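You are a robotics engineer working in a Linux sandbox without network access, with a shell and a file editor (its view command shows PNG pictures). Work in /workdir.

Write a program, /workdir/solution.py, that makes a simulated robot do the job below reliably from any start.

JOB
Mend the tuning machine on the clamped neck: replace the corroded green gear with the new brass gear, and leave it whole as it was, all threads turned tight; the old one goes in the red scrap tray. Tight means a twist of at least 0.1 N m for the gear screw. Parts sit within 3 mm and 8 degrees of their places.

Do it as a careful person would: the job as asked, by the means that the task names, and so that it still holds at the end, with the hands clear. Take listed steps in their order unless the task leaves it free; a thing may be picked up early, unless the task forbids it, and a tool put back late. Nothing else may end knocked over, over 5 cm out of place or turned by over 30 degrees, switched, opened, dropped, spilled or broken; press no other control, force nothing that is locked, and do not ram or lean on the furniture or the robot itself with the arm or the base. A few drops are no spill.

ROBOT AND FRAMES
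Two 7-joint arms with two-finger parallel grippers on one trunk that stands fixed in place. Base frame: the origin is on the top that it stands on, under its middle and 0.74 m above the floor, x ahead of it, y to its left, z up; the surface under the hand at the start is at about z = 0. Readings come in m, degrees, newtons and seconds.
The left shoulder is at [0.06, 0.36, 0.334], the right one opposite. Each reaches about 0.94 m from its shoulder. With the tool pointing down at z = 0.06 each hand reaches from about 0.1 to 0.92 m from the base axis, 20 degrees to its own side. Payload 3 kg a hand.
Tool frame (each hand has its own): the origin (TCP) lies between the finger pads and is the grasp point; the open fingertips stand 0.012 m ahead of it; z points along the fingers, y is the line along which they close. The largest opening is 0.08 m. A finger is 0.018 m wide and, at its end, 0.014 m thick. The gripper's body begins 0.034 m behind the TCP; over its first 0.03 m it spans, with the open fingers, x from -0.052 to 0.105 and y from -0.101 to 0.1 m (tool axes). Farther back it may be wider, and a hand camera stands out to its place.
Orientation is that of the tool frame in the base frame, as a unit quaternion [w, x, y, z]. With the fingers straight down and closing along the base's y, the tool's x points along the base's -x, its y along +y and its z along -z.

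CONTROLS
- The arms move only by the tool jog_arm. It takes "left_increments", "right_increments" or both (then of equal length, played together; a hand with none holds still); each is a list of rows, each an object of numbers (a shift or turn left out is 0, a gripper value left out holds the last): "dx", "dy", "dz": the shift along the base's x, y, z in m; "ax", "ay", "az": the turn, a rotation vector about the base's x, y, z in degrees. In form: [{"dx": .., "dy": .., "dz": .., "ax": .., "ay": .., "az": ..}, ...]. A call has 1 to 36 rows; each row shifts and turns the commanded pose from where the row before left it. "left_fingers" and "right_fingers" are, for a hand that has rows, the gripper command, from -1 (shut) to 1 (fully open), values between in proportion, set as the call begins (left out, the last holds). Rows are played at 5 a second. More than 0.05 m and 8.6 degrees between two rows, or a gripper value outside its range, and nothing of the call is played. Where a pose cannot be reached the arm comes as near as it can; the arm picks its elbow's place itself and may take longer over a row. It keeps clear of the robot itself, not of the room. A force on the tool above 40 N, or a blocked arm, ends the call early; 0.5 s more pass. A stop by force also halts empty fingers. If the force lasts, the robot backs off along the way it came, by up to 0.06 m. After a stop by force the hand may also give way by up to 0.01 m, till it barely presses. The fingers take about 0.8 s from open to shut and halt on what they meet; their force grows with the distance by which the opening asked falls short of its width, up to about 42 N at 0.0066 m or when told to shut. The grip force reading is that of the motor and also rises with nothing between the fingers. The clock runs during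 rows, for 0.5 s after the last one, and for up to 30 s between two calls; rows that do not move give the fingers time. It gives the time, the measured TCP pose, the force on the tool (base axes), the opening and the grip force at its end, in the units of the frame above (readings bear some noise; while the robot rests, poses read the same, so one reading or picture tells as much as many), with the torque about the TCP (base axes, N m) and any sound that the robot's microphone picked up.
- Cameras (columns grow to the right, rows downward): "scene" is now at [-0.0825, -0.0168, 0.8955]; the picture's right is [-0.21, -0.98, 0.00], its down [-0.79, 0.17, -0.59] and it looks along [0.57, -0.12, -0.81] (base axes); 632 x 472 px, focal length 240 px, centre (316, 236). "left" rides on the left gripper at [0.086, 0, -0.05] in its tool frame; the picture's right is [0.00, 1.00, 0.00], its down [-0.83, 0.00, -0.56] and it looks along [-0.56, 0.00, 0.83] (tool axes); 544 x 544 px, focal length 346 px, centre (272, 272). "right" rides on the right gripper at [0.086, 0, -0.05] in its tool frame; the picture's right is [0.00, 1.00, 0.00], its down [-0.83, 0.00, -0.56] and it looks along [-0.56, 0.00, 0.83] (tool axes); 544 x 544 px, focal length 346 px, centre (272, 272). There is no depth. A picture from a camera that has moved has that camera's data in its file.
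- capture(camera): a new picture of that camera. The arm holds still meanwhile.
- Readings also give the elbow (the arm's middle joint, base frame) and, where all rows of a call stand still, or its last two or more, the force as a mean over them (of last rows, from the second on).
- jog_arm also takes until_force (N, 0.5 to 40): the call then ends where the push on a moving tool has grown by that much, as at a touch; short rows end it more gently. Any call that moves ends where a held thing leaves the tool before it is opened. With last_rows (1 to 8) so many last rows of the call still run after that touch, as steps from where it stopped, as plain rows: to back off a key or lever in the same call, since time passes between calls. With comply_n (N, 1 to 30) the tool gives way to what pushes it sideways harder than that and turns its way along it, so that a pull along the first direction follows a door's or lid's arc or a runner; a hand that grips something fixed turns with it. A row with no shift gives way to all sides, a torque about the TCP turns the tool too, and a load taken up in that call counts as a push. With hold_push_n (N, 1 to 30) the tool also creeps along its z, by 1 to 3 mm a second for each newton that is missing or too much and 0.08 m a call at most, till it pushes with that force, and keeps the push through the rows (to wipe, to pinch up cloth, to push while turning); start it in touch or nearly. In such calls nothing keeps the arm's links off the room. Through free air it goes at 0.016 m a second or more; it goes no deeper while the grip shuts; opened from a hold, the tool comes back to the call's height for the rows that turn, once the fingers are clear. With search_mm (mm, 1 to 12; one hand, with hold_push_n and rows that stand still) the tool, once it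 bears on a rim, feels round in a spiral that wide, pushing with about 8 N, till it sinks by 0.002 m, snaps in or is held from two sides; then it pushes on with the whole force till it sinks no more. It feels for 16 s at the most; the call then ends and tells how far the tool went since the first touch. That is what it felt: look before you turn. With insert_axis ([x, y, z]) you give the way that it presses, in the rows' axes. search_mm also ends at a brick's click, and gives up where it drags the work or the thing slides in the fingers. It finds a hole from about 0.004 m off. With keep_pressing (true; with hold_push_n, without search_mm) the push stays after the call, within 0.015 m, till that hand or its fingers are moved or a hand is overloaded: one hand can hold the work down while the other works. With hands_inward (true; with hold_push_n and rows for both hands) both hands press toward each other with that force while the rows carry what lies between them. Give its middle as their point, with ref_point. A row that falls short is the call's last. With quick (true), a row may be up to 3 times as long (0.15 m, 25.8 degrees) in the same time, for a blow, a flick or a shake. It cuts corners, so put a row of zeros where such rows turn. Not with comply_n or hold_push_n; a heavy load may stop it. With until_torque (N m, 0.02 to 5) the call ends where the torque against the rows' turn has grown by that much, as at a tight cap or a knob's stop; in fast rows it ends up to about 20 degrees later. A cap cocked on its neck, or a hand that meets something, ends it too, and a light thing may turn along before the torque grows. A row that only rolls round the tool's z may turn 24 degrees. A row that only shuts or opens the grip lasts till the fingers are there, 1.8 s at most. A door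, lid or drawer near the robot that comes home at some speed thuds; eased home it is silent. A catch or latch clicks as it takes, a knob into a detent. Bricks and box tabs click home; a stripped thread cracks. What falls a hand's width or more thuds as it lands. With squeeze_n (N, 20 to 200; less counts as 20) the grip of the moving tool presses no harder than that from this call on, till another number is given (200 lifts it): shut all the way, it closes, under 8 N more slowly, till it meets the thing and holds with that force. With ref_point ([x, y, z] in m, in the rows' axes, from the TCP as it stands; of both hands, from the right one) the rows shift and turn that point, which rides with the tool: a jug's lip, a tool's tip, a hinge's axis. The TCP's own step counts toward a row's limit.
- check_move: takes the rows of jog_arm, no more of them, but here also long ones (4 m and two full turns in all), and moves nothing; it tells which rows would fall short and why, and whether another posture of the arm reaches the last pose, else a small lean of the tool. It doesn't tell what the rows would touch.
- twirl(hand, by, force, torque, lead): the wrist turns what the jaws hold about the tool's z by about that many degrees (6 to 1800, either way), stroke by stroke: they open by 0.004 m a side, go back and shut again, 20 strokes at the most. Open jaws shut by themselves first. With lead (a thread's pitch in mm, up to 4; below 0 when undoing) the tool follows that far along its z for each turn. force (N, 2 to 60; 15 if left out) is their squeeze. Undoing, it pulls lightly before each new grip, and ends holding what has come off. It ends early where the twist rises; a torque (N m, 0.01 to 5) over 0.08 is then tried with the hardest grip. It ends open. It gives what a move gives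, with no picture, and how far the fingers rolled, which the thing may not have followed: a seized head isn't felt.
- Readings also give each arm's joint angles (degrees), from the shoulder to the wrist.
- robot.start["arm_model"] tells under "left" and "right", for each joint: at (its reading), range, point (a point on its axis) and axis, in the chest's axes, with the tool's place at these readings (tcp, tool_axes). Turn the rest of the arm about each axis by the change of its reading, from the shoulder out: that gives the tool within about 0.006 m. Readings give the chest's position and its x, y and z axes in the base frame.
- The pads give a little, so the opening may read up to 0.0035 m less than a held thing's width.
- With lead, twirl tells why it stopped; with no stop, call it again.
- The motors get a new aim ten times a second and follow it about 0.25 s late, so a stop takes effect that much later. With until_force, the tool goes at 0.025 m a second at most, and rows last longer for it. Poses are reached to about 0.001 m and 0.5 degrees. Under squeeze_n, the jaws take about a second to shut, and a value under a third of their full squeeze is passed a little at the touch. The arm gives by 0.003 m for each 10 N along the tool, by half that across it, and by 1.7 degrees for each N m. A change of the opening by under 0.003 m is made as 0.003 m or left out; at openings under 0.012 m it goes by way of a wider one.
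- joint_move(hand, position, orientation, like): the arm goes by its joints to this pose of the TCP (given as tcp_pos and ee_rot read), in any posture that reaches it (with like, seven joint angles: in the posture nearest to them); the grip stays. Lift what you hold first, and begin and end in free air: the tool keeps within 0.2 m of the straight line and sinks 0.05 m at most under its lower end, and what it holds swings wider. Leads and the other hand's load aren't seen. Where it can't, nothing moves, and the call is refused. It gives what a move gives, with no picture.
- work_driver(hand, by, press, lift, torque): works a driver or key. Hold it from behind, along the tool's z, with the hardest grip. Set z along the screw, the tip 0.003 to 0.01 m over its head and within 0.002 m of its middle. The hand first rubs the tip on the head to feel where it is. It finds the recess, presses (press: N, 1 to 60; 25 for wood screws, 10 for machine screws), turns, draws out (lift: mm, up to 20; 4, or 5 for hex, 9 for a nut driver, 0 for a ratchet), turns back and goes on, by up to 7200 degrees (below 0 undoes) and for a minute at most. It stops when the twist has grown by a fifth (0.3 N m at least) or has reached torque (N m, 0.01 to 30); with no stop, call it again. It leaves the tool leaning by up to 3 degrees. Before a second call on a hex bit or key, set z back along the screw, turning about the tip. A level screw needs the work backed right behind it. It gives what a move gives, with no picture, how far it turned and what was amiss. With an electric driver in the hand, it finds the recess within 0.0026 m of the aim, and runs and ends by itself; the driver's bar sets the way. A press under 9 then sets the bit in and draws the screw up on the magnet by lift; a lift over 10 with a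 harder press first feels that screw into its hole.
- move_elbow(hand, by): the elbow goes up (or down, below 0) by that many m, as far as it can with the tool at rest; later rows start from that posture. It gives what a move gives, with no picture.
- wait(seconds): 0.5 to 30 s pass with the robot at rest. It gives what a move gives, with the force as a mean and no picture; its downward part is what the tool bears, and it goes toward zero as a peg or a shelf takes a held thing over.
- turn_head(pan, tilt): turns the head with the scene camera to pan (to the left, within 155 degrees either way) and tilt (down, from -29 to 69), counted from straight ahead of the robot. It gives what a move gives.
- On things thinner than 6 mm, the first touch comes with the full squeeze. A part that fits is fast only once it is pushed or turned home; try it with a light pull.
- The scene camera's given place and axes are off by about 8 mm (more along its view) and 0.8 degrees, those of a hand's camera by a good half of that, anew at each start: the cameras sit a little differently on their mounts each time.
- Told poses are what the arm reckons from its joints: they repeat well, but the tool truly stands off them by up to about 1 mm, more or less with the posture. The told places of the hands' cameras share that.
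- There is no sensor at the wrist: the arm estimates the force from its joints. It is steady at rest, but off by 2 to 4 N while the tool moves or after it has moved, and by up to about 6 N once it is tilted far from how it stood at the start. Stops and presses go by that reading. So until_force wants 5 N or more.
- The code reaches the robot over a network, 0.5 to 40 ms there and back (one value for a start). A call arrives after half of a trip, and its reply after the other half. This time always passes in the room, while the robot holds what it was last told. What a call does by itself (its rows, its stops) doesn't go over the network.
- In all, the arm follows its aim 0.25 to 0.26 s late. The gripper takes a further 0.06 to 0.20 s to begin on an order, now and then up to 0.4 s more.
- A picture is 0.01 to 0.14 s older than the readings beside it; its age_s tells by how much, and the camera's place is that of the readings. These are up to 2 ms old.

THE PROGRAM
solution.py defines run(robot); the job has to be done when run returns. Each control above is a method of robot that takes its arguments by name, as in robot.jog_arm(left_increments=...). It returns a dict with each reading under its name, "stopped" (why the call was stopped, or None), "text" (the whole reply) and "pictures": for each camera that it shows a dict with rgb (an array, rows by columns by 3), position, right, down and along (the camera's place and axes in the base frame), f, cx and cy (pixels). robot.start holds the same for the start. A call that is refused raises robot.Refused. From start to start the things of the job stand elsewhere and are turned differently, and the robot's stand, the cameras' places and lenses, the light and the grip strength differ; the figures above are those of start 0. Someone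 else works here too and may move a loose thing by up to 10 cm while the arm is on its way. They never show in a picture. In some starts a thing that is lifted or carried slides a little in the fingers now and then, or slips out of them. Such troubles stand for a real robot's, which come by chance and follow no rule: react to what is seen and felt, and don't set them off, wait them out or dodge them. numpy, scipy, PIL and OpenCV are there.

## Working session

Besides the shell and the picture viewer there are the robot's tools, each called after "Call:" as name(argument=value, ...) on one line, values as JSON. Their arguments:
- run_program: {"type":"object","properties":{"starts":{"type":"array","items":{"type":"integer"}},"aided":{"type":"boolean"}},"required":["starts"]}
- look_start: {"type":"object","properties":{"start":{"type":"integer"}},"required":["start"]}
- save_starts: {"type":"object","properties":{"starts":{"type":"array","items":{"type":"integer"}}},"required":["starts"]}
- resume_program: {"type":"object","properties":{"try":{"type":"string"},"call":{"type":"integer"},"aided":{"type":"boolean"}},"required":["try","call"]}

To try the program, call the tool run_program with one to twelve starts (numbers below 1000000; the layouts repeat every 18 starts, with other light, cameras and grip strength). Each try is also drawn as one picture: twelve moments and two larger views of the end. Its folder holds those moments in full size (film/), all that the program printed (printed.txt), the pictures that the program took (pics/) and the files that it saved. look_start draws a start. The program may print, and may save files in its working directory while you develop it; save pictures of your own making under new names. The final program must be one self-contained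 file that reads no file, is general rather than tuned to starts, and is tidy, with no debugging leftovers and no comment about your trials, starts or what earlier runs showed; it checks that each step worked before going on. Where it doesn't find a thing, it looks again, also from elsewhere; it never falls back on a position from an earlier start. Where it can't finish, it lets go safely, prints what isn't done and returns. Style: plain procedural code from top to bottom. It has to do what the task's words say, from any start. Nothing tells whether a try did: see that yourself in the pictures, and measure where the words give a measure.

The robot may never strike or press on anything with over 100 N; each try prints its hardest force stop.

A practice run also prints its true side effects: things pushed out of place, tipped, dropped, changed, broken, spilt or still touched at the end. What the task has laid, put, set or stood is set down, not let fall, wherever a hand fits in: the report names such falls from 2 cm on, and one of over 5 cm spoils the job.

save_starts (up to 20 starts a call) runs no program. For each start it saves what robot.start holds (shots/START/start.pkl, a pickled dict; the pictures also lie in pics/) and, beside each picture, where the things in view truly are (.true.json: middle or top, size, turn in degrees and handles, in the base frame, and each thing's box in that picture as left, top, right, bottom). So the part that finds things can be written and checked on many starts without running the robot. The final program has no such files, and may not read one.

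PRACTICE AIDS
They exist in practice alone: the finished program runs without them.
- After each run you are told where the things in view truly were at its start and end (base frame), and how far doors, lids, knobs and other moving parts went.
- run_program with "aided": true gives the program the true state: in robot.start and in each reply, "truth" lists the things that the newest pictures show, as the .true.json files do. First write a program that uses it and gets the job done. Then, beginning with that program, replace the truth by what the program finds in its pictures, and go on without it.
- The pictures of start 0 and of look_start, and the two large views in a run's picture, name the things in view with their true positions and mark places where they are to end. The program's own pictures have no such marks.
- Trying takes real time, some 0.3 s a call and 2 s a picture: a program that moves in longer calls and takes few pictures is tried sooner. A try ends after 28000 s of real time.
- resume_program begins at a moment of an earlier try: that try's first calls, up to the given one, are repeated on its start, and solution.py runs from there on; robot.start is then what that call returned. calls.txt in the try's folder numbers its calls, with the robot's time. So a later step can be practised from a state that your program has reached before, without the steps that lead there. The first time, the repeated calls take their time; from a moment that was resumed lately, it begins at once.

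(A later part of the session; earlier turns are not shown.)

```bash
cd /workdir && ls && wc -l src/*.py && cat src/a_head.py src/b_move.py src/c_cam.py
```

```text
dev
pics
runs
shots
solution.py
src
start0
  103 src/a_head.py
   76 src/b_move.py
  124 src/c_cam.py
  105 src/d_fit.py
   84 src/e_find.py
  177 src/f_room.py
  144 src/g_parts.py
  163 src/h_carry.py
   67 src/i_screw.py
  122 src/z_run.py
 1165 total
"""Replace the corroded green gear of a tuning machine with the new brass one.

The right hand does the work and its camera does the looking. Lengths are in
metres and angles in degrees. Places are in the room's frame, which is the base
frame as the calibrated camera sees it. A part's pose is a pair (place, axes);
the hand's is a place, a yaw and a tilt about the line along which it closes.
The machine's frame has its origin on the table under the green gear's post,
with y along the neck toward the head's end.
"""
import cv2
import numpy as np
from scipy.optimize import least_squares
from scipy.spatial.transform import Rotation

UP = np.array([0.0, 0.0, 1.0])
NONE = np.zeros(3)

# The hand, in its tool frame. A box is (x from, to, y from, to, z from, to).
FINGERTIP, FINGER_HALF_WIDTH, WIDE_OPEN = 0.012, 0.009, 0.08
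CAMERA_PLACE = np.array([0.086, 0.0, -0.05])
CAMERA_LEAN = 34.25  # with the tool tilted by this much the camera looks straight down
YAW_RANGE = (-55, 195)  # well inside the wrist's limits
HAND_BOXES = [(-0.027, 0.027, -0.105, 0.105, -0.05, -0.032), (-0.034, 0.034, -0.105, 0.105, -0.115, -0.045),
              (-0.054, -0.028, -0.018, 0.018, -0.086, -0.043), (0.03, 0.112, -0.02, 0.02, -0.092, -0.043),
              (-0.047, 0.047, -0.047, 0.047, -0.25, -0.11)]
SHOULDER, FOREARM_RADIUS = np.array([0.06, -0.36, 0.334]), 0.055

SAFE_HEIGHT = 0.35  # the hand clears everything on the table from here up
SURVEY_HEIGHT = 0.46  # the camera's, with the hand above the safe height
TRAVEL_MARGIN = 0.014  # leaves room for a part in the jaws
TILTS = (0, -12, 15, 30, 45)  # those tried where the hand is cramped
TOUCH = 6  # newtons
SCREW_OPENING = 0.019
ATTEMPTS = 8
LEAST_SCORE = {"old gear": 0.3, "new gear": 0.3, "washer": 0.52}  # a worse fit is not the part

# The parts' sizes.
GEAR_RADIUS, GEAR_ROOT, GEAR_HOLE, GEAR_THICK, GEAR_TEETH = 0.014, 0.012, 0.0106, 0.008, 20
WASHER_RADIUS, WASHER_THICK = 0.009, 0.004
HEAD_RADIUS, HEAD_THICK, SHANK_RADIUS, SHANK_LENGTH = 0.0055, 0.004, 0.003, 0.009
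THREAD_DEGREES = 1500  # from the thread's mouth to the seat
TRAY_FLOOR, TRAY_RIM = 0.004, 0.022
SIZES = {"old gear": (GEAR_RADIUS, GEAR_THICK), "new gear": (GEAR_RADIUS, GEAR_THICK),
         "washer": (WASHER_RADIUS, WASHER_THICK)}

# The headstock, in the machine's frame: its four posts, and the small screws that hold their plates.
PLATE_TOP = 0.062
GEAR_TOP = PLATE_TOP + GEAR_THICK
WASHER_TOP = GEAR_TOP + WASHER_THICK
HEAD_TOP = WASHER_TOP + HEAD_THICK
POSTS = np.array([[x, y, 0.0] for x in (0, 0.046) for y in (0, 0.070)])
PLATE_SCREWS = np.array([post + [x, y, 0.0629] for post in POSTS for x in (-0.015, 0.015) for y in (-0.0261, 0.0187)])
MACHINE_BOXES = [(-0.022, 0.068, -0.052, 0.113, 0.04, PLATE_TOP),  # the headstock
                 (0, 0.046, -0.16, -0.05, 0.02, 0.066), (-0.018, 0.062, -0.142, -0.098, 0, 0.076),  # neck and clamp
                 *[(-0.016, 0.062, y - 0.022, y - 0.0135, PLATE_TOP, 0.071) for y in (0, 0.070)],  # the worms
                 *[(-0.04, 0.086, y - 0.02, y - 0.016, 0.064, 0.069) for y in (0, 0.070)]]  # their shafts
KEYS = np.array([[x, y - 0.018, 0.067] for x in (-0.055, 0.101) for y in (0, 0.070)])
KEY_RADIUS, KEY_THICK = 0.0155, 0.006

HAND = {}  # the right hand's latest readings
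ROOM = {}  # what has been measured of the room and of the camera


class Unfinished(Exception):
    """The job cannot be carried on."""


def unit(v):
    return np.asarray(v, float) / np.linalg.norm(v)


def turned(axis, degrees):
    return Rotation.from_euler(axis, degrees, degrees=True).as_matrix()


def wrapped(angle, period):
    return (angle + period / 2) % period - period / 2


def at_height(place, z):
    return np.array([place[0], place[1], z])


def flat_distance(a, b):
    return np.linalg.norm((np.asarray(a) - b)[..., :2], axis=-1)


def heading(axes):
    return np.degrees(np.arctan2(axes[1, 0], axes[0, 0]))


def lean(axes):
    """The angle between a part's own axis and the upright."""
    return np.degrees(np.arccos(np.clip(axes[2, 2], -1, 1)))


def machine_to_room(points):
    return ROOM["origin"] + np.asarray(points) @ turned("z", ROOM["heading"]).T


def room_to_machine(points):
    return (np.asarray(points) - ROOM["origin"]) @ turned("z", ROOM["heading"])


# -------------------------------------------------------------- moving the hand

def hand_axes(yaw, tilt):
    return turned("yz", [tilt, yaw]) @ np.diag([-1.0, 1.0, -1.0])


def note(reply):
    """Keep a reply's readings; True if its call ran to the end."""
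    axes = Rotation.from_quat(np.roll(reply["right_ee_rot"], -1)).as_matrix()
    middle = np.mean(YAW_RANGE)
    yaw = middle + wrapped(np.degrees(np.arctan2(-axes[0, 1], axes[1, 1])) - middle, 360)
    back = -turned("z", -yaw) @ axes[:, 2]
    HAND.update(place=np.array(reply["right_tcp_pos"]) + ROOM["offset"], axes=axes, yaw=yaw,
                tilt=np.degrees(np.arctan2(back[0], back[2])), gap=reply["right_finger_gap"],
                twist=reply["right_wrist_torque"][2], stopped=reply.get("stopped"))
    return not HAND["stopped"]


def row(shift=NONE, turn=NONE):
    return dict(zip(("dx", "dy", "dz", "ax", "ay", "az"), map(float, np.r_[shift, turn])))


def jog(robot, rows, **options):
    return all(note(robot.jog_arm(right_increments=rows[k:k + 36], **options)) for k in range(0, len(rows), 36))


def grip(robot, gap):
    jog(robot, [row()] * 2, right_fingers=float(np.clip(gap / 0.04 - 1, -1, 1)))


def poses_between(start, goal, step):
    """Hand poses on the straight way from one to another, the first left out."""
    count = max(1, np.linalg.norm(goal[0] - start[0]) / step, np.hypot(goal[1] - start[1], goal[2] - start[2]) / 7.5)
    return [tuple(a + (b - a) * part for a, b in zip(start, goal))
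            for part in np.linspace(0, 1, int(np.ceil(count)) + 1)[1:]]


def hand_pose():
    return HAND["place"], HAND["yaw"], HAND["tilt"]


def rows_through(poses):
    rows, place, axes = [], HAND["place"], HAND["axes"]
    for goal, yaw, tilt in poses:
        rows.append(row(goal - place, Rotation.from_matrix(hand_axes(yaw, tilt) @ axes.T).as_rotvec(degrees=True)))
        place, axes = goal, hand_axes(yaw, tilt)
    return rows


def move(robot, pose, step=0.025, **options):
    """Go straight to a pose; True if the hand got there."""
    return (jog(robot, rows_through(poses_between(hand_pose(), pose, step)), **options)
            and np.linalg.norm(HAND["place"] - pose[0]) < 0.008)


def slide(robot, shift, step=0.025, **options):
    """Shift the hand without turning it; True if nothing stopped it."""
    count = max(1, int(np.ceil(np.linalg.norm(shift) / step)))
    return jog(robot, [row(np.asarray(shift) / count)] * count, **options)


def in_reach(robot, pose):
    poses = poses_between(hand_pose(), pose, 0.05)
    reply = robot.check_move(right_increments=rows_through(poses[::-1][::1 + len(poses) // 30][::-1]))
    return not any("fall short" in key for key in reply)


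def park_left_hand(robot):
    """Up, and out to its own side."""
    place = np.array(robot.start["left_tcp_pos"])
    for goal in (at_height(place, max(place[2], SAFE_HEIGHT)), np.array([0.45, 0.38, SAFE_HEIGHT])):
        count = 1 + int(np.linalg.norm(goal - place) / 0.04)
        note(robot.jog_arm(left_increments=[row((goal - place) / count)] * count))
        place = goal


# ------------------------------------------------------------------ the camera

def make_view(picture):
    axes = Rotation.from_matrix(np.array([picture["right"], picture["down"], picture["along"]], float).T).as_matrix()
    return {"rgb": (picture["rgb"] * ROOM["white"]).astype(np.float32), "place": np.array(picture["position"], float),
            "axes": axes, "f": float(picture["f"]), "middle": np.array([picture["cx"], picture["cy"]], float) - 0.5,
            "tool": axes @ turned("xz", [-CAMERA_LEAN, 90]).T, "gap": HAND["gap"], "reading": HAND["place"] - ROOM["offset"]}


def take_view(robot):
    note(robot.wait(seconds=0.5))
    return make_view(robot.capture(camera="right")["pictures"]["right"])


def camera(view, mount=None):
    """Place and axes of a view, corrected by the mount: the camera's shift and turn on the hand, and the arm's sag."""
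    mount = ROOM["mount"] if mount is None else mount
    return (view["place"] + view["axes"] @ mount[:3] + mount[6] * UP,
            view["axes"] @ Rotation.from_rotvec(mount[3:6]).as_matrix())


def tool_place(view):
    """Where the hand was in this view; steadier than its reading."""
    return view["place"] + (ROOM["mount"][6] - ROOM["droop"]) * UP - view["tool"] @ CAMERA_PLACE


def project(view, points, mount=None):
    place, axes = camera(view, mount)
    local = (np.asarray(points) - place) @ axes
    return view["f"] * local[..., :2] / np.maximum(local[..., 2:], 1e-3) + view["middle"]


def rays(view, pixels):
    place, axes = camera(view)
    flat = (np.asarray(pixels, float) - view["middle"]) / view["f"]
    return place, np.concatenate([flat, np.ones_like(flat[..., :1])], -1) @ axes.T


def on_level(view, pixels, z):
    """Where the pixels' rays meet the level z."""
    place, way = rays(view, pixels)
    return place + way * (z - place[2]) / np.minimum(way[..., 2:], -1e-6)


def crossing(views, pixels):
    """The point nearest to one ray of each view, and by how many pixels it misses them."""
    left, right = np.zeros((3, 3)), np.zeros(3)
    for view, pixel in zip(views, pixels):
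        place, way = rays(view, pixel)
        across = np.eye(3) - np.outer(unit(way), unit(way))
        left, right = left + across, right + across @ place
    point = np.linalg.lstsq(left, right, rcond=None)[0]
    return point, max(np.linalg.norm(project(view, point) - pixel) for view, pixel in zip(views, pixels))


def level_grid(centre, reach, cell):
    steps = np.arange(-round(reach / cell), round(reach / cell) + 1) * cell
    x, y = np.meshgrid(steps, steps, indexing="ij")
    return np.dstack([x, y, np.zeros_like(x)]) + centre


def sample(image, pixels):
    """The image's values at a 2-D array of pixel positions; 0 outside it."""
    pixels = np.asarray(pixels, np.float32)
    return cv2.remap(np.asarray(image, np.float32), pixels[..., 0], pixels[..., 1], cv2.INTER_LINEAR)


def blurred(image, sigma):
    return cv2.GaussianBlur(image, (0, 0), sigma)


def disc(diameter):
    return cv2.getStructuringElement(cv2.MORPH_ELLIPSE, (diameter, diameter))


def corners(box):
    return np.array([[x, y, z] for x in box[0:2] for y in box[2:4] for z in box[4:6]])


def finger_boxes(gap):
    boxes = []
    for half, thick, back, front in ((FINGER_HALF_WIDTH, 0.014, -0.006, FINGERTIP), (0.011, 0.027, -0.036, -0.006)):
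        for side in (-1, 1):
            boxes.append((-half, half, *sorted((side * gap / 2, side * (gap / 2 + thick))), back, front))
    return boxes


def unhidden(view):
    """1 where the picture shows the room, 0 where it shows the fingers."""
    mask = np.ones(view["rgb"].shape[:2], np.uint8)
    for box in finger_boxes(view["gap"]):
        outline = project(view, tool_place(view) + corners(box) @ view["tool"].T)
        cv2.fillConvexPoly(mask, cv2.convexHull(np.round(outline).astype(np.int32)), 0)
    return cv2.erode(mask, disc(5), borderValue=0).astype(np.float32)


def colour(view, name):
    """A mask of the picture's green, red or yellow places."""
    red, green, blue = np.moveaxis(blurred(view["rgb"], 0.8), 2, 0)

    def over(a, b):
        return (a - b) / (a + b + 20)

    if name == "green":
        return (over(green, red) > 0.065) & (over(green, blue) > 0.005)
    if name == "red":
        return (over(red, green) > 0.16) & (over(green, blue) < 0.3 * over(red, green))
    return (over(green, blue) > 0.12) & (over(red, green) > -0.03) & (over(red, green) < 0.7 * over(green, blue))


def blobs(mask, join, least):
    """The pixels of each patch of a mask, largest first; patches up to join pixels apart count as one."""
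    mask = mask.astype(np.uint8)
    count, labels = cv2.connectedComponents(cv2.dilate(mask, disc(join)))
    sizes = np.bincount(labels[mask > 0], minlength=count)
    return [np.argwhere((labels == k) & (mask > 0))[:, ::-1].astype(np.float32)
            for k in np.argsort(-sizes) if sizes[k] >= least]


def outline_middle(pixels):
    moments = cv2.moments(cv2.convexHull(pixels))
    return np.array([moments["m10"], moments["m01"]]) / moments["m00"] if moments["m00"] else pixels.mean(0)
```

```bash
cd /workdir && cat src/d_fit.py src/e_find.py
```

```text
# ------------------------------------------------- fitting parts to the pictures
# A shape is an array with a row for each point on the part's edges: its place, its direction,
# the normals of the two faces that meet there, and 1 where the edge shows only as a silhouette.

def ring_edges(outline, z, up):
    """The edges of a flat face with this outline (anticlockwise round the material), facing up (1) or down (-1)."""
    ahead = np.roll(outline, -1, 0)
    along = (ahead - outline) / np.linalg.norm(ahead - outline, axis=1)[:, None]
    zero = np.zeros(len(outline))
    return np.column_stack([(outline + ahead) / 2, zero + z, along, zero, along[:, 1], -along[:, 0], zero,
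                            zero, zero, zero + up, zero])


def circle(radius, count):
    angles = np.arange(count) * 2 * np.pi / count
    return radius / np.cos(np.pi / count) * np.column_stack([np.cos(angles), np.sin(angles)])


def side_edges(radius, levels, count=24):
    """The lines along a cylinder's side, of which two at a time show as its silhouette."""
    faces = np.column_stack([circle(np.cos(np.pi / count), count), np.zeros(count)])
    return np.array([[*(radius * unit(a + b) + z * UP), *UP, *a, *b, 1]
                     for a, b in zip(faces, np.roll(faces, -1, 0)) for z in levels])


def cylinder_edges(radius, bottom, top, count):
    return np.vstack([ring_edges(circle(radius, count), top, 1), ring_edges(circle(radius, count * 2 // 3), bottom, -1),
                      side_edges(radius, np.linspace(bottom, top, 4)[1:3])])


def gear_shape(with_teeth):
    """About the gear's middle, with the square hole along x and y."""
    tooth = ((-0.38, GEAR_ROOT), (-0.11, GEAR_RADIUS), (0.11, GEAR_RADIUS), (0.38, GEAR_ROOT))
    polar = np.array([((k + part) * 2 * np.pi / GEAR_TEETH, r) for k in range(GEAR_TEETH) for part, r in tooth])
    rim = polar[:, 1:] * np.column_stack([np.cos(polar[:, 0]), np.sin(polar[:, 0])])
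    side = np.column_stack([np.linspace(-0.5, 0.5, 11)[:-1], np.full(10, 0.5)]) * GEAR_HOLE
    square = np.vstack([side @ turned("z", -90 * k)[:2, :2].T for k in range(4)])
    return np.vstack([ring_edges(rim if with_teeth else circle((GEAR_ROOT + GEAR_RADIUS) / 2, 48), GEAR_THICK / 2, 1),
                      ring_edges(square, GEAR_THICK / 2, 1)])


# The washer and the screw's head lie about their middles; their upper edges are bevelled.
GEAR, BLURRED_GEAR = gear_shape(True), gear_shape(False)
WASHER = cylinder_edges(WASHER_RADIUS - 0.0002, -0.0015, 0.0012, 48)
HEAD = cylinder_edges(HEAD_RADIUS - 0.0002, -0.0015, 0.0013, 36)
SCREW = np.vstack([HEAD, side_edges(SHANK_RADIUS, -HEAD_THICK / 2 - np.linspace(0.001, 0.005, 6))])


def edge_image(view, blur):
    """For each pixel the colour gradients' products xx, xy and yy, and whether it shows the room."""
    if ("edges", blur) not in view:
        levels = blurred(np.log(view["rgb"] + 20), blur)
        x, y = (cv2.Sobel(levels, cv2.CV_32F, *order, scale=blur / 6.4) for order in ((1, 0), (0, 1)))
        view["edges", blur] = np.dstack([(x * x).mean(2), (x * y).mean(2), (y * y).mean(2), unhidden(view)])
    return view["edges", blur]


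def edge_scores(shape, views, places, axes, blur=0):
    """For each of many poses, how well the shape's visible edges lie on edges of the pictures (0 to about 1)."""
    def carried(columns):
        return shape[:, columns:columns + 3] @ np.swapaxes(axes, -1, -2)

    points = places[:, None] + carried(0)
    along, one, other = carried(3), carried(6), carried(9)
    total, count = 0, 0
    for view in views:
        sight = camera(view)[0] - points
        first, second = (sight * one).sum(-1) > 0, (sight * other).sum(-1) > 0
        pixels = project(view, points)
        way = project(view, points + 1e-4 * along) - pixels
        x, y = np.moveaxis(way / (np.linalg.norm(way, axis=-1, keepdims=True) + 1e-9), -1, 0)
        image = edge_image(view, max(0.8, round(2 * blur * view["f"] / np.linalg.norm(sight[0, 0])) / 2))
        xx, xy, yy, shown = np.moveaxis(sample(image, pixels), -1, 0)
        lengthwise = np.maximum(xx * x * x + 2 * xy * x * y + yy * y * y, 0)
        contrast = np.sqrt(np.maximum(xx + yy - lengthwise, 0)) - np.sqrt(lengthwise)
        visible = np.where(shape[:, 12] > 0, first != second, first | second)
        total = total + (visible * shown * contrast / (np.abs(contrast) + 0.04)).sum(1)
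        count = count + (visible * (0.3 + 0.7 * shown)).sum(1)
    return total / (count + 1e-9)


def fit_shape(shape, views, pose, shift, turn, blur=0):
    """The best pose within these shifts along and turns about the pose's own axes, and its score."""
    def poses(moves):
        moves = moves * np.r_[shift, np.radians(turn)]
        return pose[0] + moves[:, :3] @ pose[1].T, pose[1] @ Rotation.from_rotvec(moves[:, 3:]).as_matrix()

    random = np.random.default_rng(0)
    moves = np.vstack([np.zeros(6), random.uniform(-1, 1, (700, 6))])
    for kept in (40, 30, 24, 20, 16, 12, 12, 10, 8, 8, 1):  # the best are kept and bred with each other
        scores = edge_scores(shape, views, *poses(moves), blur)
        best = moves[np.argsort(-scores)[:kept]]
        a, b, c = best[random.integers(kept, size=(3, 130))]
        moves = np.vstack([best, np.clip(a + 0.6 * (b - c) + random.normal(0, 0.02, a.shape), -1, 1)])
    places, axes = poses(best)
    return (places[0], axes[0]), scores.max()


def fit_part(name, views, pose, shift, turn):
    """Like fit_shape, first in blurred pictures and then in sharp ones."""
    rough, sharp = (WASHER, WASHER) if name == "washer" else (BLURRED_GEAR, GEAR)
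    pose, _ = fit_shape(rough, views, pose, shift, turn, blur=0.001)
    return fit_shape(sharp, views, pose, np.minimum(shift, 0.002), np.minimum(turn, 7))


# ------------------------------------------------------ measuring the headstock

def green_rings(view):
    """The pixel at the middle of each green patch that has the size of a gear on its post."""
    found = []
    for pixels in blobs(colour(view, "green"), 7, 25):
        flat = on_level(view, pixels, GEAR_TOP)[:, :2].astype(np.float32)
        width, length = sorted(cv2.minAreaRect(flat * 1000)[1])
        if 12 < width and 18 < length < 45:
            found.append(outline_middle(pixels))
    return found


def plate_screws_seen(view, reach, swing=0):
    """Numbers and pixels of the plate screws, sought as a pattern of dark dots within reach of where it is expected."""
    cell = 0.00025
    grid = level_grid(machine_to_room(PLATE_SCREWS.mean(0)), 0.08 + 0.0016 * swing, cell)
    pixels = project(view, grid)
    levels = blurred(np.log(sample(view["rgb"].mean(2), pixels) + 15), 1.0)
    dark = cv2.morphologyEx(levels, cv2.MORPH_BLACKHAT, disc(17))
    dots = (blurred(dark, 2.5) - blurred(dark, 7)) * sample(unhidden(view), pixels)
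    votes, n, best = np.clip(cv2.dilate(dots, disc(3)), 0, 0.08), round(reach / cell), (-1, None)
    for yaw in np.arange(-swing, swing + 1):
        cells = np.round((machine_to_room(PLATE_SCREWS @ turned("z", yaw).T) - grid[0, 0])[:, :2] / cell).astype(int)
        total = blurred(sum(votes[i - n:i + n + 1, j - n:j + n + 1] for i, j in cells), 1.5)
        if total.max() > best[0]:
            best = total.max(), cells + np.unravel_index(total.argmax(), total.shape) - n
    numbers, found = [], []
    for number, (i, j) in enumerate(best[1]):
        near = dots[i - 5:i + 6, j - 5:j + 6]
        a, b = np.unravel_index(near.argmax(), near.shape)
        if near[a, b] > 0.03 and 0 < a < 10 and 0 < b < 10:
            fine = [(after - before) / (2 * (2 * peak - before - after) + 1e-9)
                    for before, peak, after in (near[a - 1:a + 2, b], near[a, b - 1:b + 2])]
            numbers.append(number)
            found.append(project(view, grid[i + a - 5, j + b - 5] + np.r_[fine, 0] * cell))
    return numbers, np.reshape(found, (-1, 2))


def calibrate(views):
    """Fit the machine's frame and the camera's mount to close views; True if they agree."""
    ring_middle = (GEAR_TOP - GEAR_THICK / 4) * UP
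    rings = []
    for view in views:
        expected = project(view, ROOM["origin"] + ring_middle)
        near = [pixel for pixel in green_rings(view) if np.linalg.norm(pixel - expected) < 100]
        rings += [(view, near[0])] if near else []
    if len(rings) < 4:
        return False

    def ring_misses(x):
        mount = np.r_[x[:3], NONE, 0]
        misses = [project(view, np.r_[x[3:], 0] + ring_middle, mount) - pixel for view, pixel in rings]
        return np.concatenate(misses + [x[:3] / 0.004])

    rough = least_squares(ring_misses, np.r_[NONE, ROOM["origin"][:2]], loss="soft_l1", f_scale=2, x_scale=1e-3).x
    ROOM.update(mount=np.r_[rough[:3], NONE, 0], origin=np.r_[rough[3:], 0], heading=0.0)

    def screw_misses(x, seen):
        screws = np.r_[x[7:9], 0] + PLATE_SCREWS @ turned("z", np.degrees(x[9])).T
        return np.concatenate([(project(view, screws[numbers], x[:7]) - pixels).ravel()
                               for view, (numbers, pixels) in zip(views, seen)] + [x[3:6] / 0.02])

    for reach, swing in ((0.006, 25), (0.003, 1), (0.0015, 0)):
        seen = [plate_screws_seen(view, reach, swing) for view in views]
        start = np.r_[ROOM["mount"], ROOM["origin"][:2], np.radians(ROOM["heading"])]
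        start = least_squares(screw_misses, start, args=(seen,), loss="soft_l1", x_scale=1e-3).x
        fit = least_squares(screw_misses, start, args=(seen,), loss="cauchy", f_scale=0.7, x_scale=1e-3)
        ROOM.update(mount=fit.x[:7], origin=np.r_[fit.x[7:9], 0], heading=np.degrees(fit.x[9]))
    ROOM["offset"] = np.mean([tool_place(view) - view["reading"] for view in views], 0)
    agreeing = np.linalg.norm(fit.fun[:-3].reshape(-1, 2), axis=1) < 1.5
    return agreeing.sum() >= 6 * len(views) and agreeing.mean() > 0.65


def post_seen(view):
    """The post's place on the table as this very view shows it, which cancels the arm's error in this posture."""
    numbers, pixels = plate_screws_seen(view, 0.0015)
    if len(numbers) < 4:
        return ROOM["origin"]
    screws = machine_to_room(PLATE_SCREWS[numbers])
    return ROOM["origin"] + least_squares(lambda x: np.r_[(project(view, screws + x) - pixels).ravel(), x / 0.001],
                                          NONE, loss="cauchy", f_scale=0.7, x_scale=1e-3).x
```

```bash
cd /workdir && cat src/f_room.py src/g_parts.py
```

```text
# ------------------------------------------------------- keeping clear of things
# An obstacle is an array of small balls, a row for each: its middle and its radius.

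def as_balls(points, radius):
    return np.column_stack([points, np.full(len(points), radius)])


def all_obstacles():
    return np.vstack([np.zeros((0, 4)), *ROOM["obstacles"].values()])


def box_points(box):
    """Points on a box's faces."""
    steps = [np.linspace(low, high, 2 + int((high - low) / 0.005)) for low, high in zip(box[::2], box[1::2])]
    points = np.stack(np.meshgrid(*steps), -1).reshape(-1, 3)
    return points[(np.isclose(points, box[::2]) | np.isclose(points, box[1::2])).any(1)]


def disc_points(middle, radius, thick):
    rings = np.vstack([circle(radius, 24), circle(radius / 2, 8)])
    return np.array([middle + [x, y, z] for x, y in rings for z in (-thick / 2, thick / 2)])


def machine_points():
    points = [box_points(box) for box in MACHINE_BOXES] + [disc_points(key, KEY_RADIUS, KEY_THICK) for key in KEYS]
    for post in POSTS[1:]:
        for radius, thick, top in ((GEAR_RADIUS, GEAR_THICK, GEAR_TOP), (WASHER_RADIUS, WASHER_THICK, WASHER_TOP),
                                   (HEAD_RADIUS, HEAD_THICK, HEAD_TOP)):
            points.append(disc_points(post + (top - thick / 2) * UP, radius, thick))
    return machine_to_room(np.vstack(points + [disc_points((PLATE_TOP + GEAR_THICK / 2) * UP, 0.005, GEAR_THICK)]))


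def stereo_points(views):
    """Points on whatever shows a pattern in the first view, by trying each height against the other views."""
    details = []
    for view in views:
        levels = np.log(view["rgb"].mean(2) + 20)
        details.append(np.dstack([blurred(levels, 1.2) - blurred(levels, 4), unhidden(view)]))
    pixels = np.dstack(np.meshgrid(*[np.arange(0, count, 2) for count in views[0]["rgb"].shape[1::-1]]))
    own, shown = np.moveaxis(sample(details[0], pixels), -1, 0)
    top = camera(views[0])[0][2]
    heights = top - 1 / np.linspace(1 / (top + 0.01), 1 / (top - 0.3), 90)
    scores = np.ones((len(heights), *own.shape), np.float32)
    for k, z in enumerate(heights):
        for view, detail in zip(views[1:], details[1:]):
            other, also_shown = np.moveaxis(sample(detail, project(view, on_level(views[0], pixels, z))), -1, 0)
            alike = 2 * blurred(own * other, 3) / (blurred(own * own + other * other, 3) + 1e-4)
            scores[k] = np.minimum(scores[k], alike * shown * also_shown)
    best, level = scores.max(0), scores.argmax(0)
    rival = (scores * (np.abs(np.arange(len(heights))[:, None, None] - level) > 4)).max(0)
    sure = (best > 0.75) & (rival < best - 0.15) & (np.abs(own) > 0.02)
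    return on_level(views[0], pixels[sure], heights[level[sure], None])


def map_obstacles(view_sets):
    """The machine from its known shape, and all other tall things from the pictures."""
    points = np.vstack([stereo_points(views) for views in view_sets])
    x, y, z = room_to_machine(points).T
    points = points[(z > 0.035) & ~((x > -0.1) & (y > -0.16) & (z < 0.1))]
    cells, counts = np.unique(np.round(points / 0.008), axis=0, return_counts=True)
    ROOM["obstacles"].update(machine=as_balls(machine_points(), 0.001), tall=as_balls(cells[counts >= 3] * 0.008, 0.007))


def forearm_points(place, axes):
    """Points inside the wrist and the forearm, which leave the hand's axis toward the elbow."""
    top = place - 0.21 * axes[:, 2]
    elbow = SHOULDER + 0.3 * UP + 0.3 * (top - SHOULDER) * [1, 1, 0]
    side = unit(np.cross(axes[:, 2], elbow - top))
    wrist = top + 0.088 * np.cross(side, axes[:, 2])
    return np.array([wrist + along * unit(elbow - wrist) + aside * side for along in (0, 0.07, 0.14)
                     for aside in (-0.06, 0, 0.06)])


def clearance(pose, gap, floor=0.0):
    """The least room round the hand in this pose. The fingers alone may come near the level floor."""
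    place, axes = pose[0], hand_axes(*pose[1:])
    balls = all_obstacles()
    balls = balls[(balls[:, 2] > floor) & (flat_distance(balls[:, :3], place) < 0.35)]
    local, boxes = (balls[:, :3] - place) @ axes, np.array(HAND_BOXES + finger_boxes(gap))[:, None]
    to_hand = np.linalg.norm(np.maximum(np.maximum(boxes[..., ::2] - local, local - boxes[..., 1::2]), 0), axis=-1)
    to_arm = np.linalg.norm(forearm_points(place, axes)[:, None] - balls[:, :3], axis=-1) - FOREARM_RADIUS
    lowest = place[2] + min((corners(box) @ axes[2]).min() for box in HAND_BOXES)
    return np.min(np.minimum(to_hand.min(0), to_arm.min(0)) - balls[:, 3], initial=lowest - floor - 0.002)


def travel(robot, goal):
    """Go to a pose in free air: up, across at the lowest level that is clear, and down."""
    def lifted(pose):
        return (at_height(pose[0], max(level, pose[0][2])), *pose[1:])

    start = hand_pose()
    for level in np.arange(min(start[0][2], goal[0][2]), SAFE_HEIGHT + 0.01, 0.01).tolist() or [SAFE_HEIGHT]:
        if all(clearance(pose, HAND["gap"]) > TRAVEL_MARGIN
               for pose in [lifted(start)] + poses_between(lifted(start), lifted(goal), 0.012)):
            break
    return ((level <= start[0][2] or move(robot, lifted(start))) and move(robot, lifted(goal))
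            and (level <= goal[0][2] or move(robot, goal, 0.005, until_force=10)))


def rise(robot):
    move(robot, (at_height(HAND["place"], max(HAND["place"][2], SAFE_HEIGHT)), HAND["yaw"], HAND["tilt"]))


def look(robot, target, distance, yaw=0, tilt=CAMERA_LEAN):
    """A view of the target from this distance, or from farther back where the hand needs the room."""
    axes = hand_axes(yaw, tilt)
    for distance in np.arange(distance, distance + 0.3, 0.01):
        pose = (target - axes @ (CAMERA_PLACE + distance * turned("y", -CAMERA_LEAN)[:, 2]), yaw, tilt)
        if clearance(pose, HAND["gap"]) > TRAVEL_MARGIN:
            break
    travel(robot, pose)
    return take_view(robot)


def way_in(pose, gap, floor):
    """A place from which the hand can come straight to this pose, itself open to above; None if there is none."""
    back = -hand_axes(*pose[1:])[:, 2]
    sideways = turned("z", pose[1])[:, 0] * np.copysign(1, pose[2] or -1)
    for way in (0.035 * UP, 0.045 * back, 0.045 * sideways + 0.012 * UP):
        path = [way * part for part in np.linspace(0, 1, 8)] + [way + z * UP for z in np.arange(0.01, 0.15, 0.01)]
        if all(clearance((pose[0] + shift, *pose[1:]), gap, floor) >= 0 for shift in path):
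            return pose[0] + way
    return None


# --------------------------------------------------------- surveying the work place

def find_green_gears(robot):
    """Yield each place where something like the green gear is seen from high over the table."""
    for x, y in ((0.5, -0.14), (0.5, 0.08), (0.5, -0.36), (0.68, -0.14), (0.32, -0.14)):
        view = look(robot, np.array([x, y, 0]), SURVEY_HEIGHT)
        grey = np.median(view["rgb"][60:360, 150:400].reshape(-1, 3), 0)
        ROOM["white"] = ROOM["white"] * grey.mean() / grey
        view["rgb"] *= grey.mean() / grey
        for pixel in sorted(green_rings(view), key=lambda pixel: np.linalg.norm(pixel - view["middle"])):
            yield on_level(view, pixel, GEAR_TOP)


def stereo_views(robot, middle):
    return [look(robot, ROOM["origin"] + middle + shift, SURVEY_HEIGHT) for shift in (NONE, [0, -0.04, 0], [-0.04, 0, 0])]


def stands_on_post(views):
    """Whether these views agree on a green ring at the height of a gear on its post."""
    nearest = []
    for view in views:
        expected = project(view, ROOM["origin"] + GEAR_TOP * UP)
        nearest += sorted(green_rings(view), key=lambda pixel: np.linalg.norm(pixel - expected))[:1]
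    if len(nearest) < len(views):
        return False
    place, miss = crossing(views, nearest)
    return miss < 4 and abs(place[2] - GEAR_TOP) < 0.04 and flat_distance(place, ROOM["origin"]) < 0.03


def survey(robot):
    """Find the machine, map what stands round it and calibrate the camera on it."""
    park_left_hand(robot)
    grip(robot, WIDE_OPEN)
    rise(robot)
    for place in find_green_gears(robot):
        ROOM.update(origin=at_height(place, 0), heading=0.0, mount=np.zeros(7))
        near = stereo_views(robot, [-0.06, -0.11, 0])
        if not stands_on_post(near):
            continue
        far = stereo_views(robot, [-0.26, -0.14, 0])
        map_obstacles([near, far])
        top = ROOM["origin"] + GEAR_TOP * UP
        views = [look(robot, top, distance, yaw, tilt) for distance, yaw, tilt in
                 ((0.15, 0, CAMERA_LEAN), (0.16, -30, 0), (0.2, 20, 0), (0.16, 60, 0), (0.15, 90, CAMERA_LEAN),
                  (0.16, 110, 0), (0.2, 150, 0), (0.16, 185, 0))]
        if calibrate(views):
            map_obstacles([near, far])
            return
        rise(robot)
    raise Unfinished("no green gear was found on a headstock")


# ------------------------------------------------------------ finding the parts

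def round_spots(view, radius, z):
    """The places on a level where the picture best shows a circle of this radius, with their scores."""
    cell = 0.0007
    grid = level_grid(on_level(view, view["middle"], z), 0.2, cell)
    pixels = project(view, grid)
    levels = blurred(np.log(sample(view["rgb"], pixels) + 20), 1.4)
    x, y = (cv2.Sobel(levels, cv2.CV_32F, *order, scale=1 / 8) for order in ((0, 1), (1, 0)))
    weight = cv2.erode(sample(unhidden(view), pixels), disc(7)) / ((x * x + y * y).mean(2) + 0.02 ** 2)
    offsets = level_grid(NONE, radius + 2 * cell, cell)
    ring = np.exp(-((np.linalg.norm(offsets, axis=2) - radius) / cell) ** 2)
    doubled = 2 * np.arctan2(offsets[..., 1], offsets[..., 0])
    scores = (cv2.filter2D((x * x - y * y).mean(2) * weight, -1, ring * np.cos(doubled))
              + cv2.filter2D((2 * x * y).mean(2) * weight, -1, ring * np.sin(doubled))) / ring.sum()
    peaks = (scores == cv2.dilate(scores, disc(15))) & (scores > 0.2)
    return list(zip(scores[peaks], grid[peaks]))


def greenness(views, pose):
    """The green share of a gear's upper face."""
    face = pose[0] + np.column_stack([circle(0.0105, 24), np.full(24, GEAR_THICK / 2)]) @ pose[1].T
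    return max(sample(colour(view, "green"), project(view, face[None])).mean() for view in views)


def on_other_post(place):
    return place[2] > 0.05 and flat_distance(POSTS[1:], room_to_machine(place)).min() < 0.004


def settled(name, views, pose):
    """A level part's pose, fitted again at the height of the surface that bears it."""
    place, thick = pose[0], SIZES[name][1]
    levels = np.array([TRAY_FLOOR if depth_in_tray(place) > 0 else 0, PLATE_TOP, GEAR_TOP]) + thick / 2
    z = levels[np.abs(levels - place[2]).argmin()]
    if abs(z - place[2]) > 0.0035:
        return pose
    return fit_part(name, views, (at_height(place, z), pose[1]), (0.002, 0.002, 0), (0, 0, 2))[0]


def part_in_views(name, views):
    """The part's pose, on the table or up on the headstock, or None if these views do not show it."""
    radius, thick = SIZES[name]
    ring = ring_edges(circle(radius - 0.0007, 40), 0, 1)
    tops = []
    for view in views:
        for level in (0.002 + thick, PLATE_TOP + 0.004 + thick):
            for _, spot in sorted(round_spots(view, radius - 0.0007, level), key=lambda found: -found[0])[:10]:
                places = on_level(view, project(view, spot), level + np.linspace(-0.008, 0.016, 25)[:, None])
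                scores = edge_scores(ring, views, places, np.tile(np.eye(3), (len(places), 1, 1)), blur=0.001)
                tops.append((scores.max(), places[scores.argmax()]))
    tried, best = [], (None, LEAST_SCORE[name])
    for _, top in sorted(tops, key=lambda found: -found[0]):
        if len(tried) == 4 or on_other_post(top) or any(np.linalg.norm(top - other) < 0.008 for other in tried):
            continue
        tried.append(top)
        pose = (top - thick / 2 * UP, np.eye(3))
        if name != "washer" and (greenness(views, pose) > 0.3) != (name == "old gear"):
            continue
        spin = 0 if name == "washer" else 45
        pose, score = fit_part(name, views, pose, (0.002, 0.002, 0.009), (0, 0, spin))
        leaning, leaning_score = fit_part(name, views, pose, (0.002, 0.002, 0.005), (35, 35, spin / 2))
        if leaning_score > score + 0.04 and lean(leaning[1]) > 8:
            pose, score = leaning, leaning_score
        elif score > best[1]:
            pose = settled(name, views, pose)
        if score > best[1] and not on_other_post(pose[0]):
            best = pose, score
    return best[0]


def keep_part(name, pose):
    radius, thick = SIZES[name]
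    ROOM["places"][name] = pose[0]
    ROOM["obstacles"][name] = as_balls(np.vstack([disc_points(pose[0], radius, thick), pose[0] + 0.011 * UP]), 0.001)


def search_views(robot, near):
    """Yield pairs of views: of the place near, then of the table, the headstock and what lies under its keys."""
    grip(robot, WIDE_OPEN)
    stations = [] if near is None else [(near, 0.17, CAMERA_LEAN)]
    stations += [(machine_to_room([x, y, 0]), distance, tilt) for x, y, distance, tilt in
                 ((-0.15, 0, 0.25, CAMERA_LEAN), (-0.04, 0.02, 0.17, -10), (-0.01, 0.02, 0.25, CAMERA_LEAN),
                  (-0.2, 0.1, 0.25, CAMERA_LEAN), (-0.2, -0.08, 0.25, CAMERA_LEAN), (-0.03, -0.07, 0.17, -10),
                  (-0.03, 0.12, 0.17, 0), (-0.32, 0.03, 0.25, CAMERA_LEAN))]
    for target, distance, tilt in stations:
        sides = sorted((-0.03, 0.03), key=lambda y: abs(target[1] + y - HAND["place"][1]))
        yield [look(robot, target + [0, y, 0], distance, 0, tilt) for y in sides]


def locate(robot, name):
    """The part's pose and the views that show it; it is sought first where it was last."""
    for views in search_views(robot, ROOM["places"].get(name)):
        pose = part_in_views(name, views)
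        if pose is not None:
            keep_part(name, pose)
            return pose, views
    raise Unfinished(f"the {name} is nowhere to be seen")


def tray_in_view(view):
    """Keep the tray's middle, axes and half sizes if this view shows it whole enough."""
    for pixels in blobs(colour(view, "red"), 9, 500)[:3]:
        middle, size, angle = cv2.minAreaRect(on_level(view, pixels, TRAY_RIM - 0.002)[:, :2].astype(np.float32) * 1000)
        if 70 < min(size) < 92 and 90 < max(size) < 114:
            middle, axes, (x, y) = np.r_[middle, 0] / 1000, turned("z", angle), np.array(size) / 2000 - 0.002
            walls = box_points((-x, x, -y, y, 0, TRAY_RIM - 0.002))
            walls = walls[np.isclose(np.abs(walls[:, :2]), (x, y)).any(1)]
            ROOM["tray"] = middle, axes, np.array([x, y])
            ROOM["obstacles"]["tray"] = as_balls(middle + walls @ axes.T, 0.004)
            return True
    return False


def find_tray(robot):
    """Look down on the work place; the view also tells where the table is."""
    grip(robot, WIDE_OPEN)
    for x, y in ((-0.15, 0), (-0.08, 0.05), (-0.25, 0.05), (-0.15, -0.1), (-0.15, 0.15)):
        view = look(robot, machine_to_room([x, y, 0]), 0.32)
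        if tray_in_view(view):
            return view
    raise Unfinished("the red tray is nowhere to be seen")


def depth_in_tray(place):
    """How far inside the tray's walls a place lies; below 0 outside."""
    middle, axes, half = ROOM["tray"]
    return (half - np.abs((place - middle) @ axes)[..., :2]).min(-1)


def free_spots(view):
    """Places on the open table where the upright hand has room, the nearest to the post first."""
    spots = level_grid(machine_to_room([-0.17, 0, 0]), 0.16, 0.02).reshape(-1, 3)
    around = spots[:, None] + np.column_stack([circle(0.06, 12), np.zeros(12)])
    grey = blurred(view["rgb"].mean(2), 2)
    spots = spots[sample(grey, project(view, around)).min(1) > 0.4 * np.median(grey[60:360, 150:400])]
    balls = all_obstacles()[:, :3]
    costs = []
    for spot in spots[depth_in_tray(spots) < 0]:
        room = flat_distance(balls, spot).min()
        if room > 0.025 and clearance((spot + FINGERTIP * UP, ROOM["heading"], 0), 0.04) > 0.008:
            costs.append((flat_distance(spot, ROOM["origin"]) + 3 * max(0.06 - room, 0), *spot))
    return np.reshape(sorted(costs), (-1, 4))[:, 1:]
```

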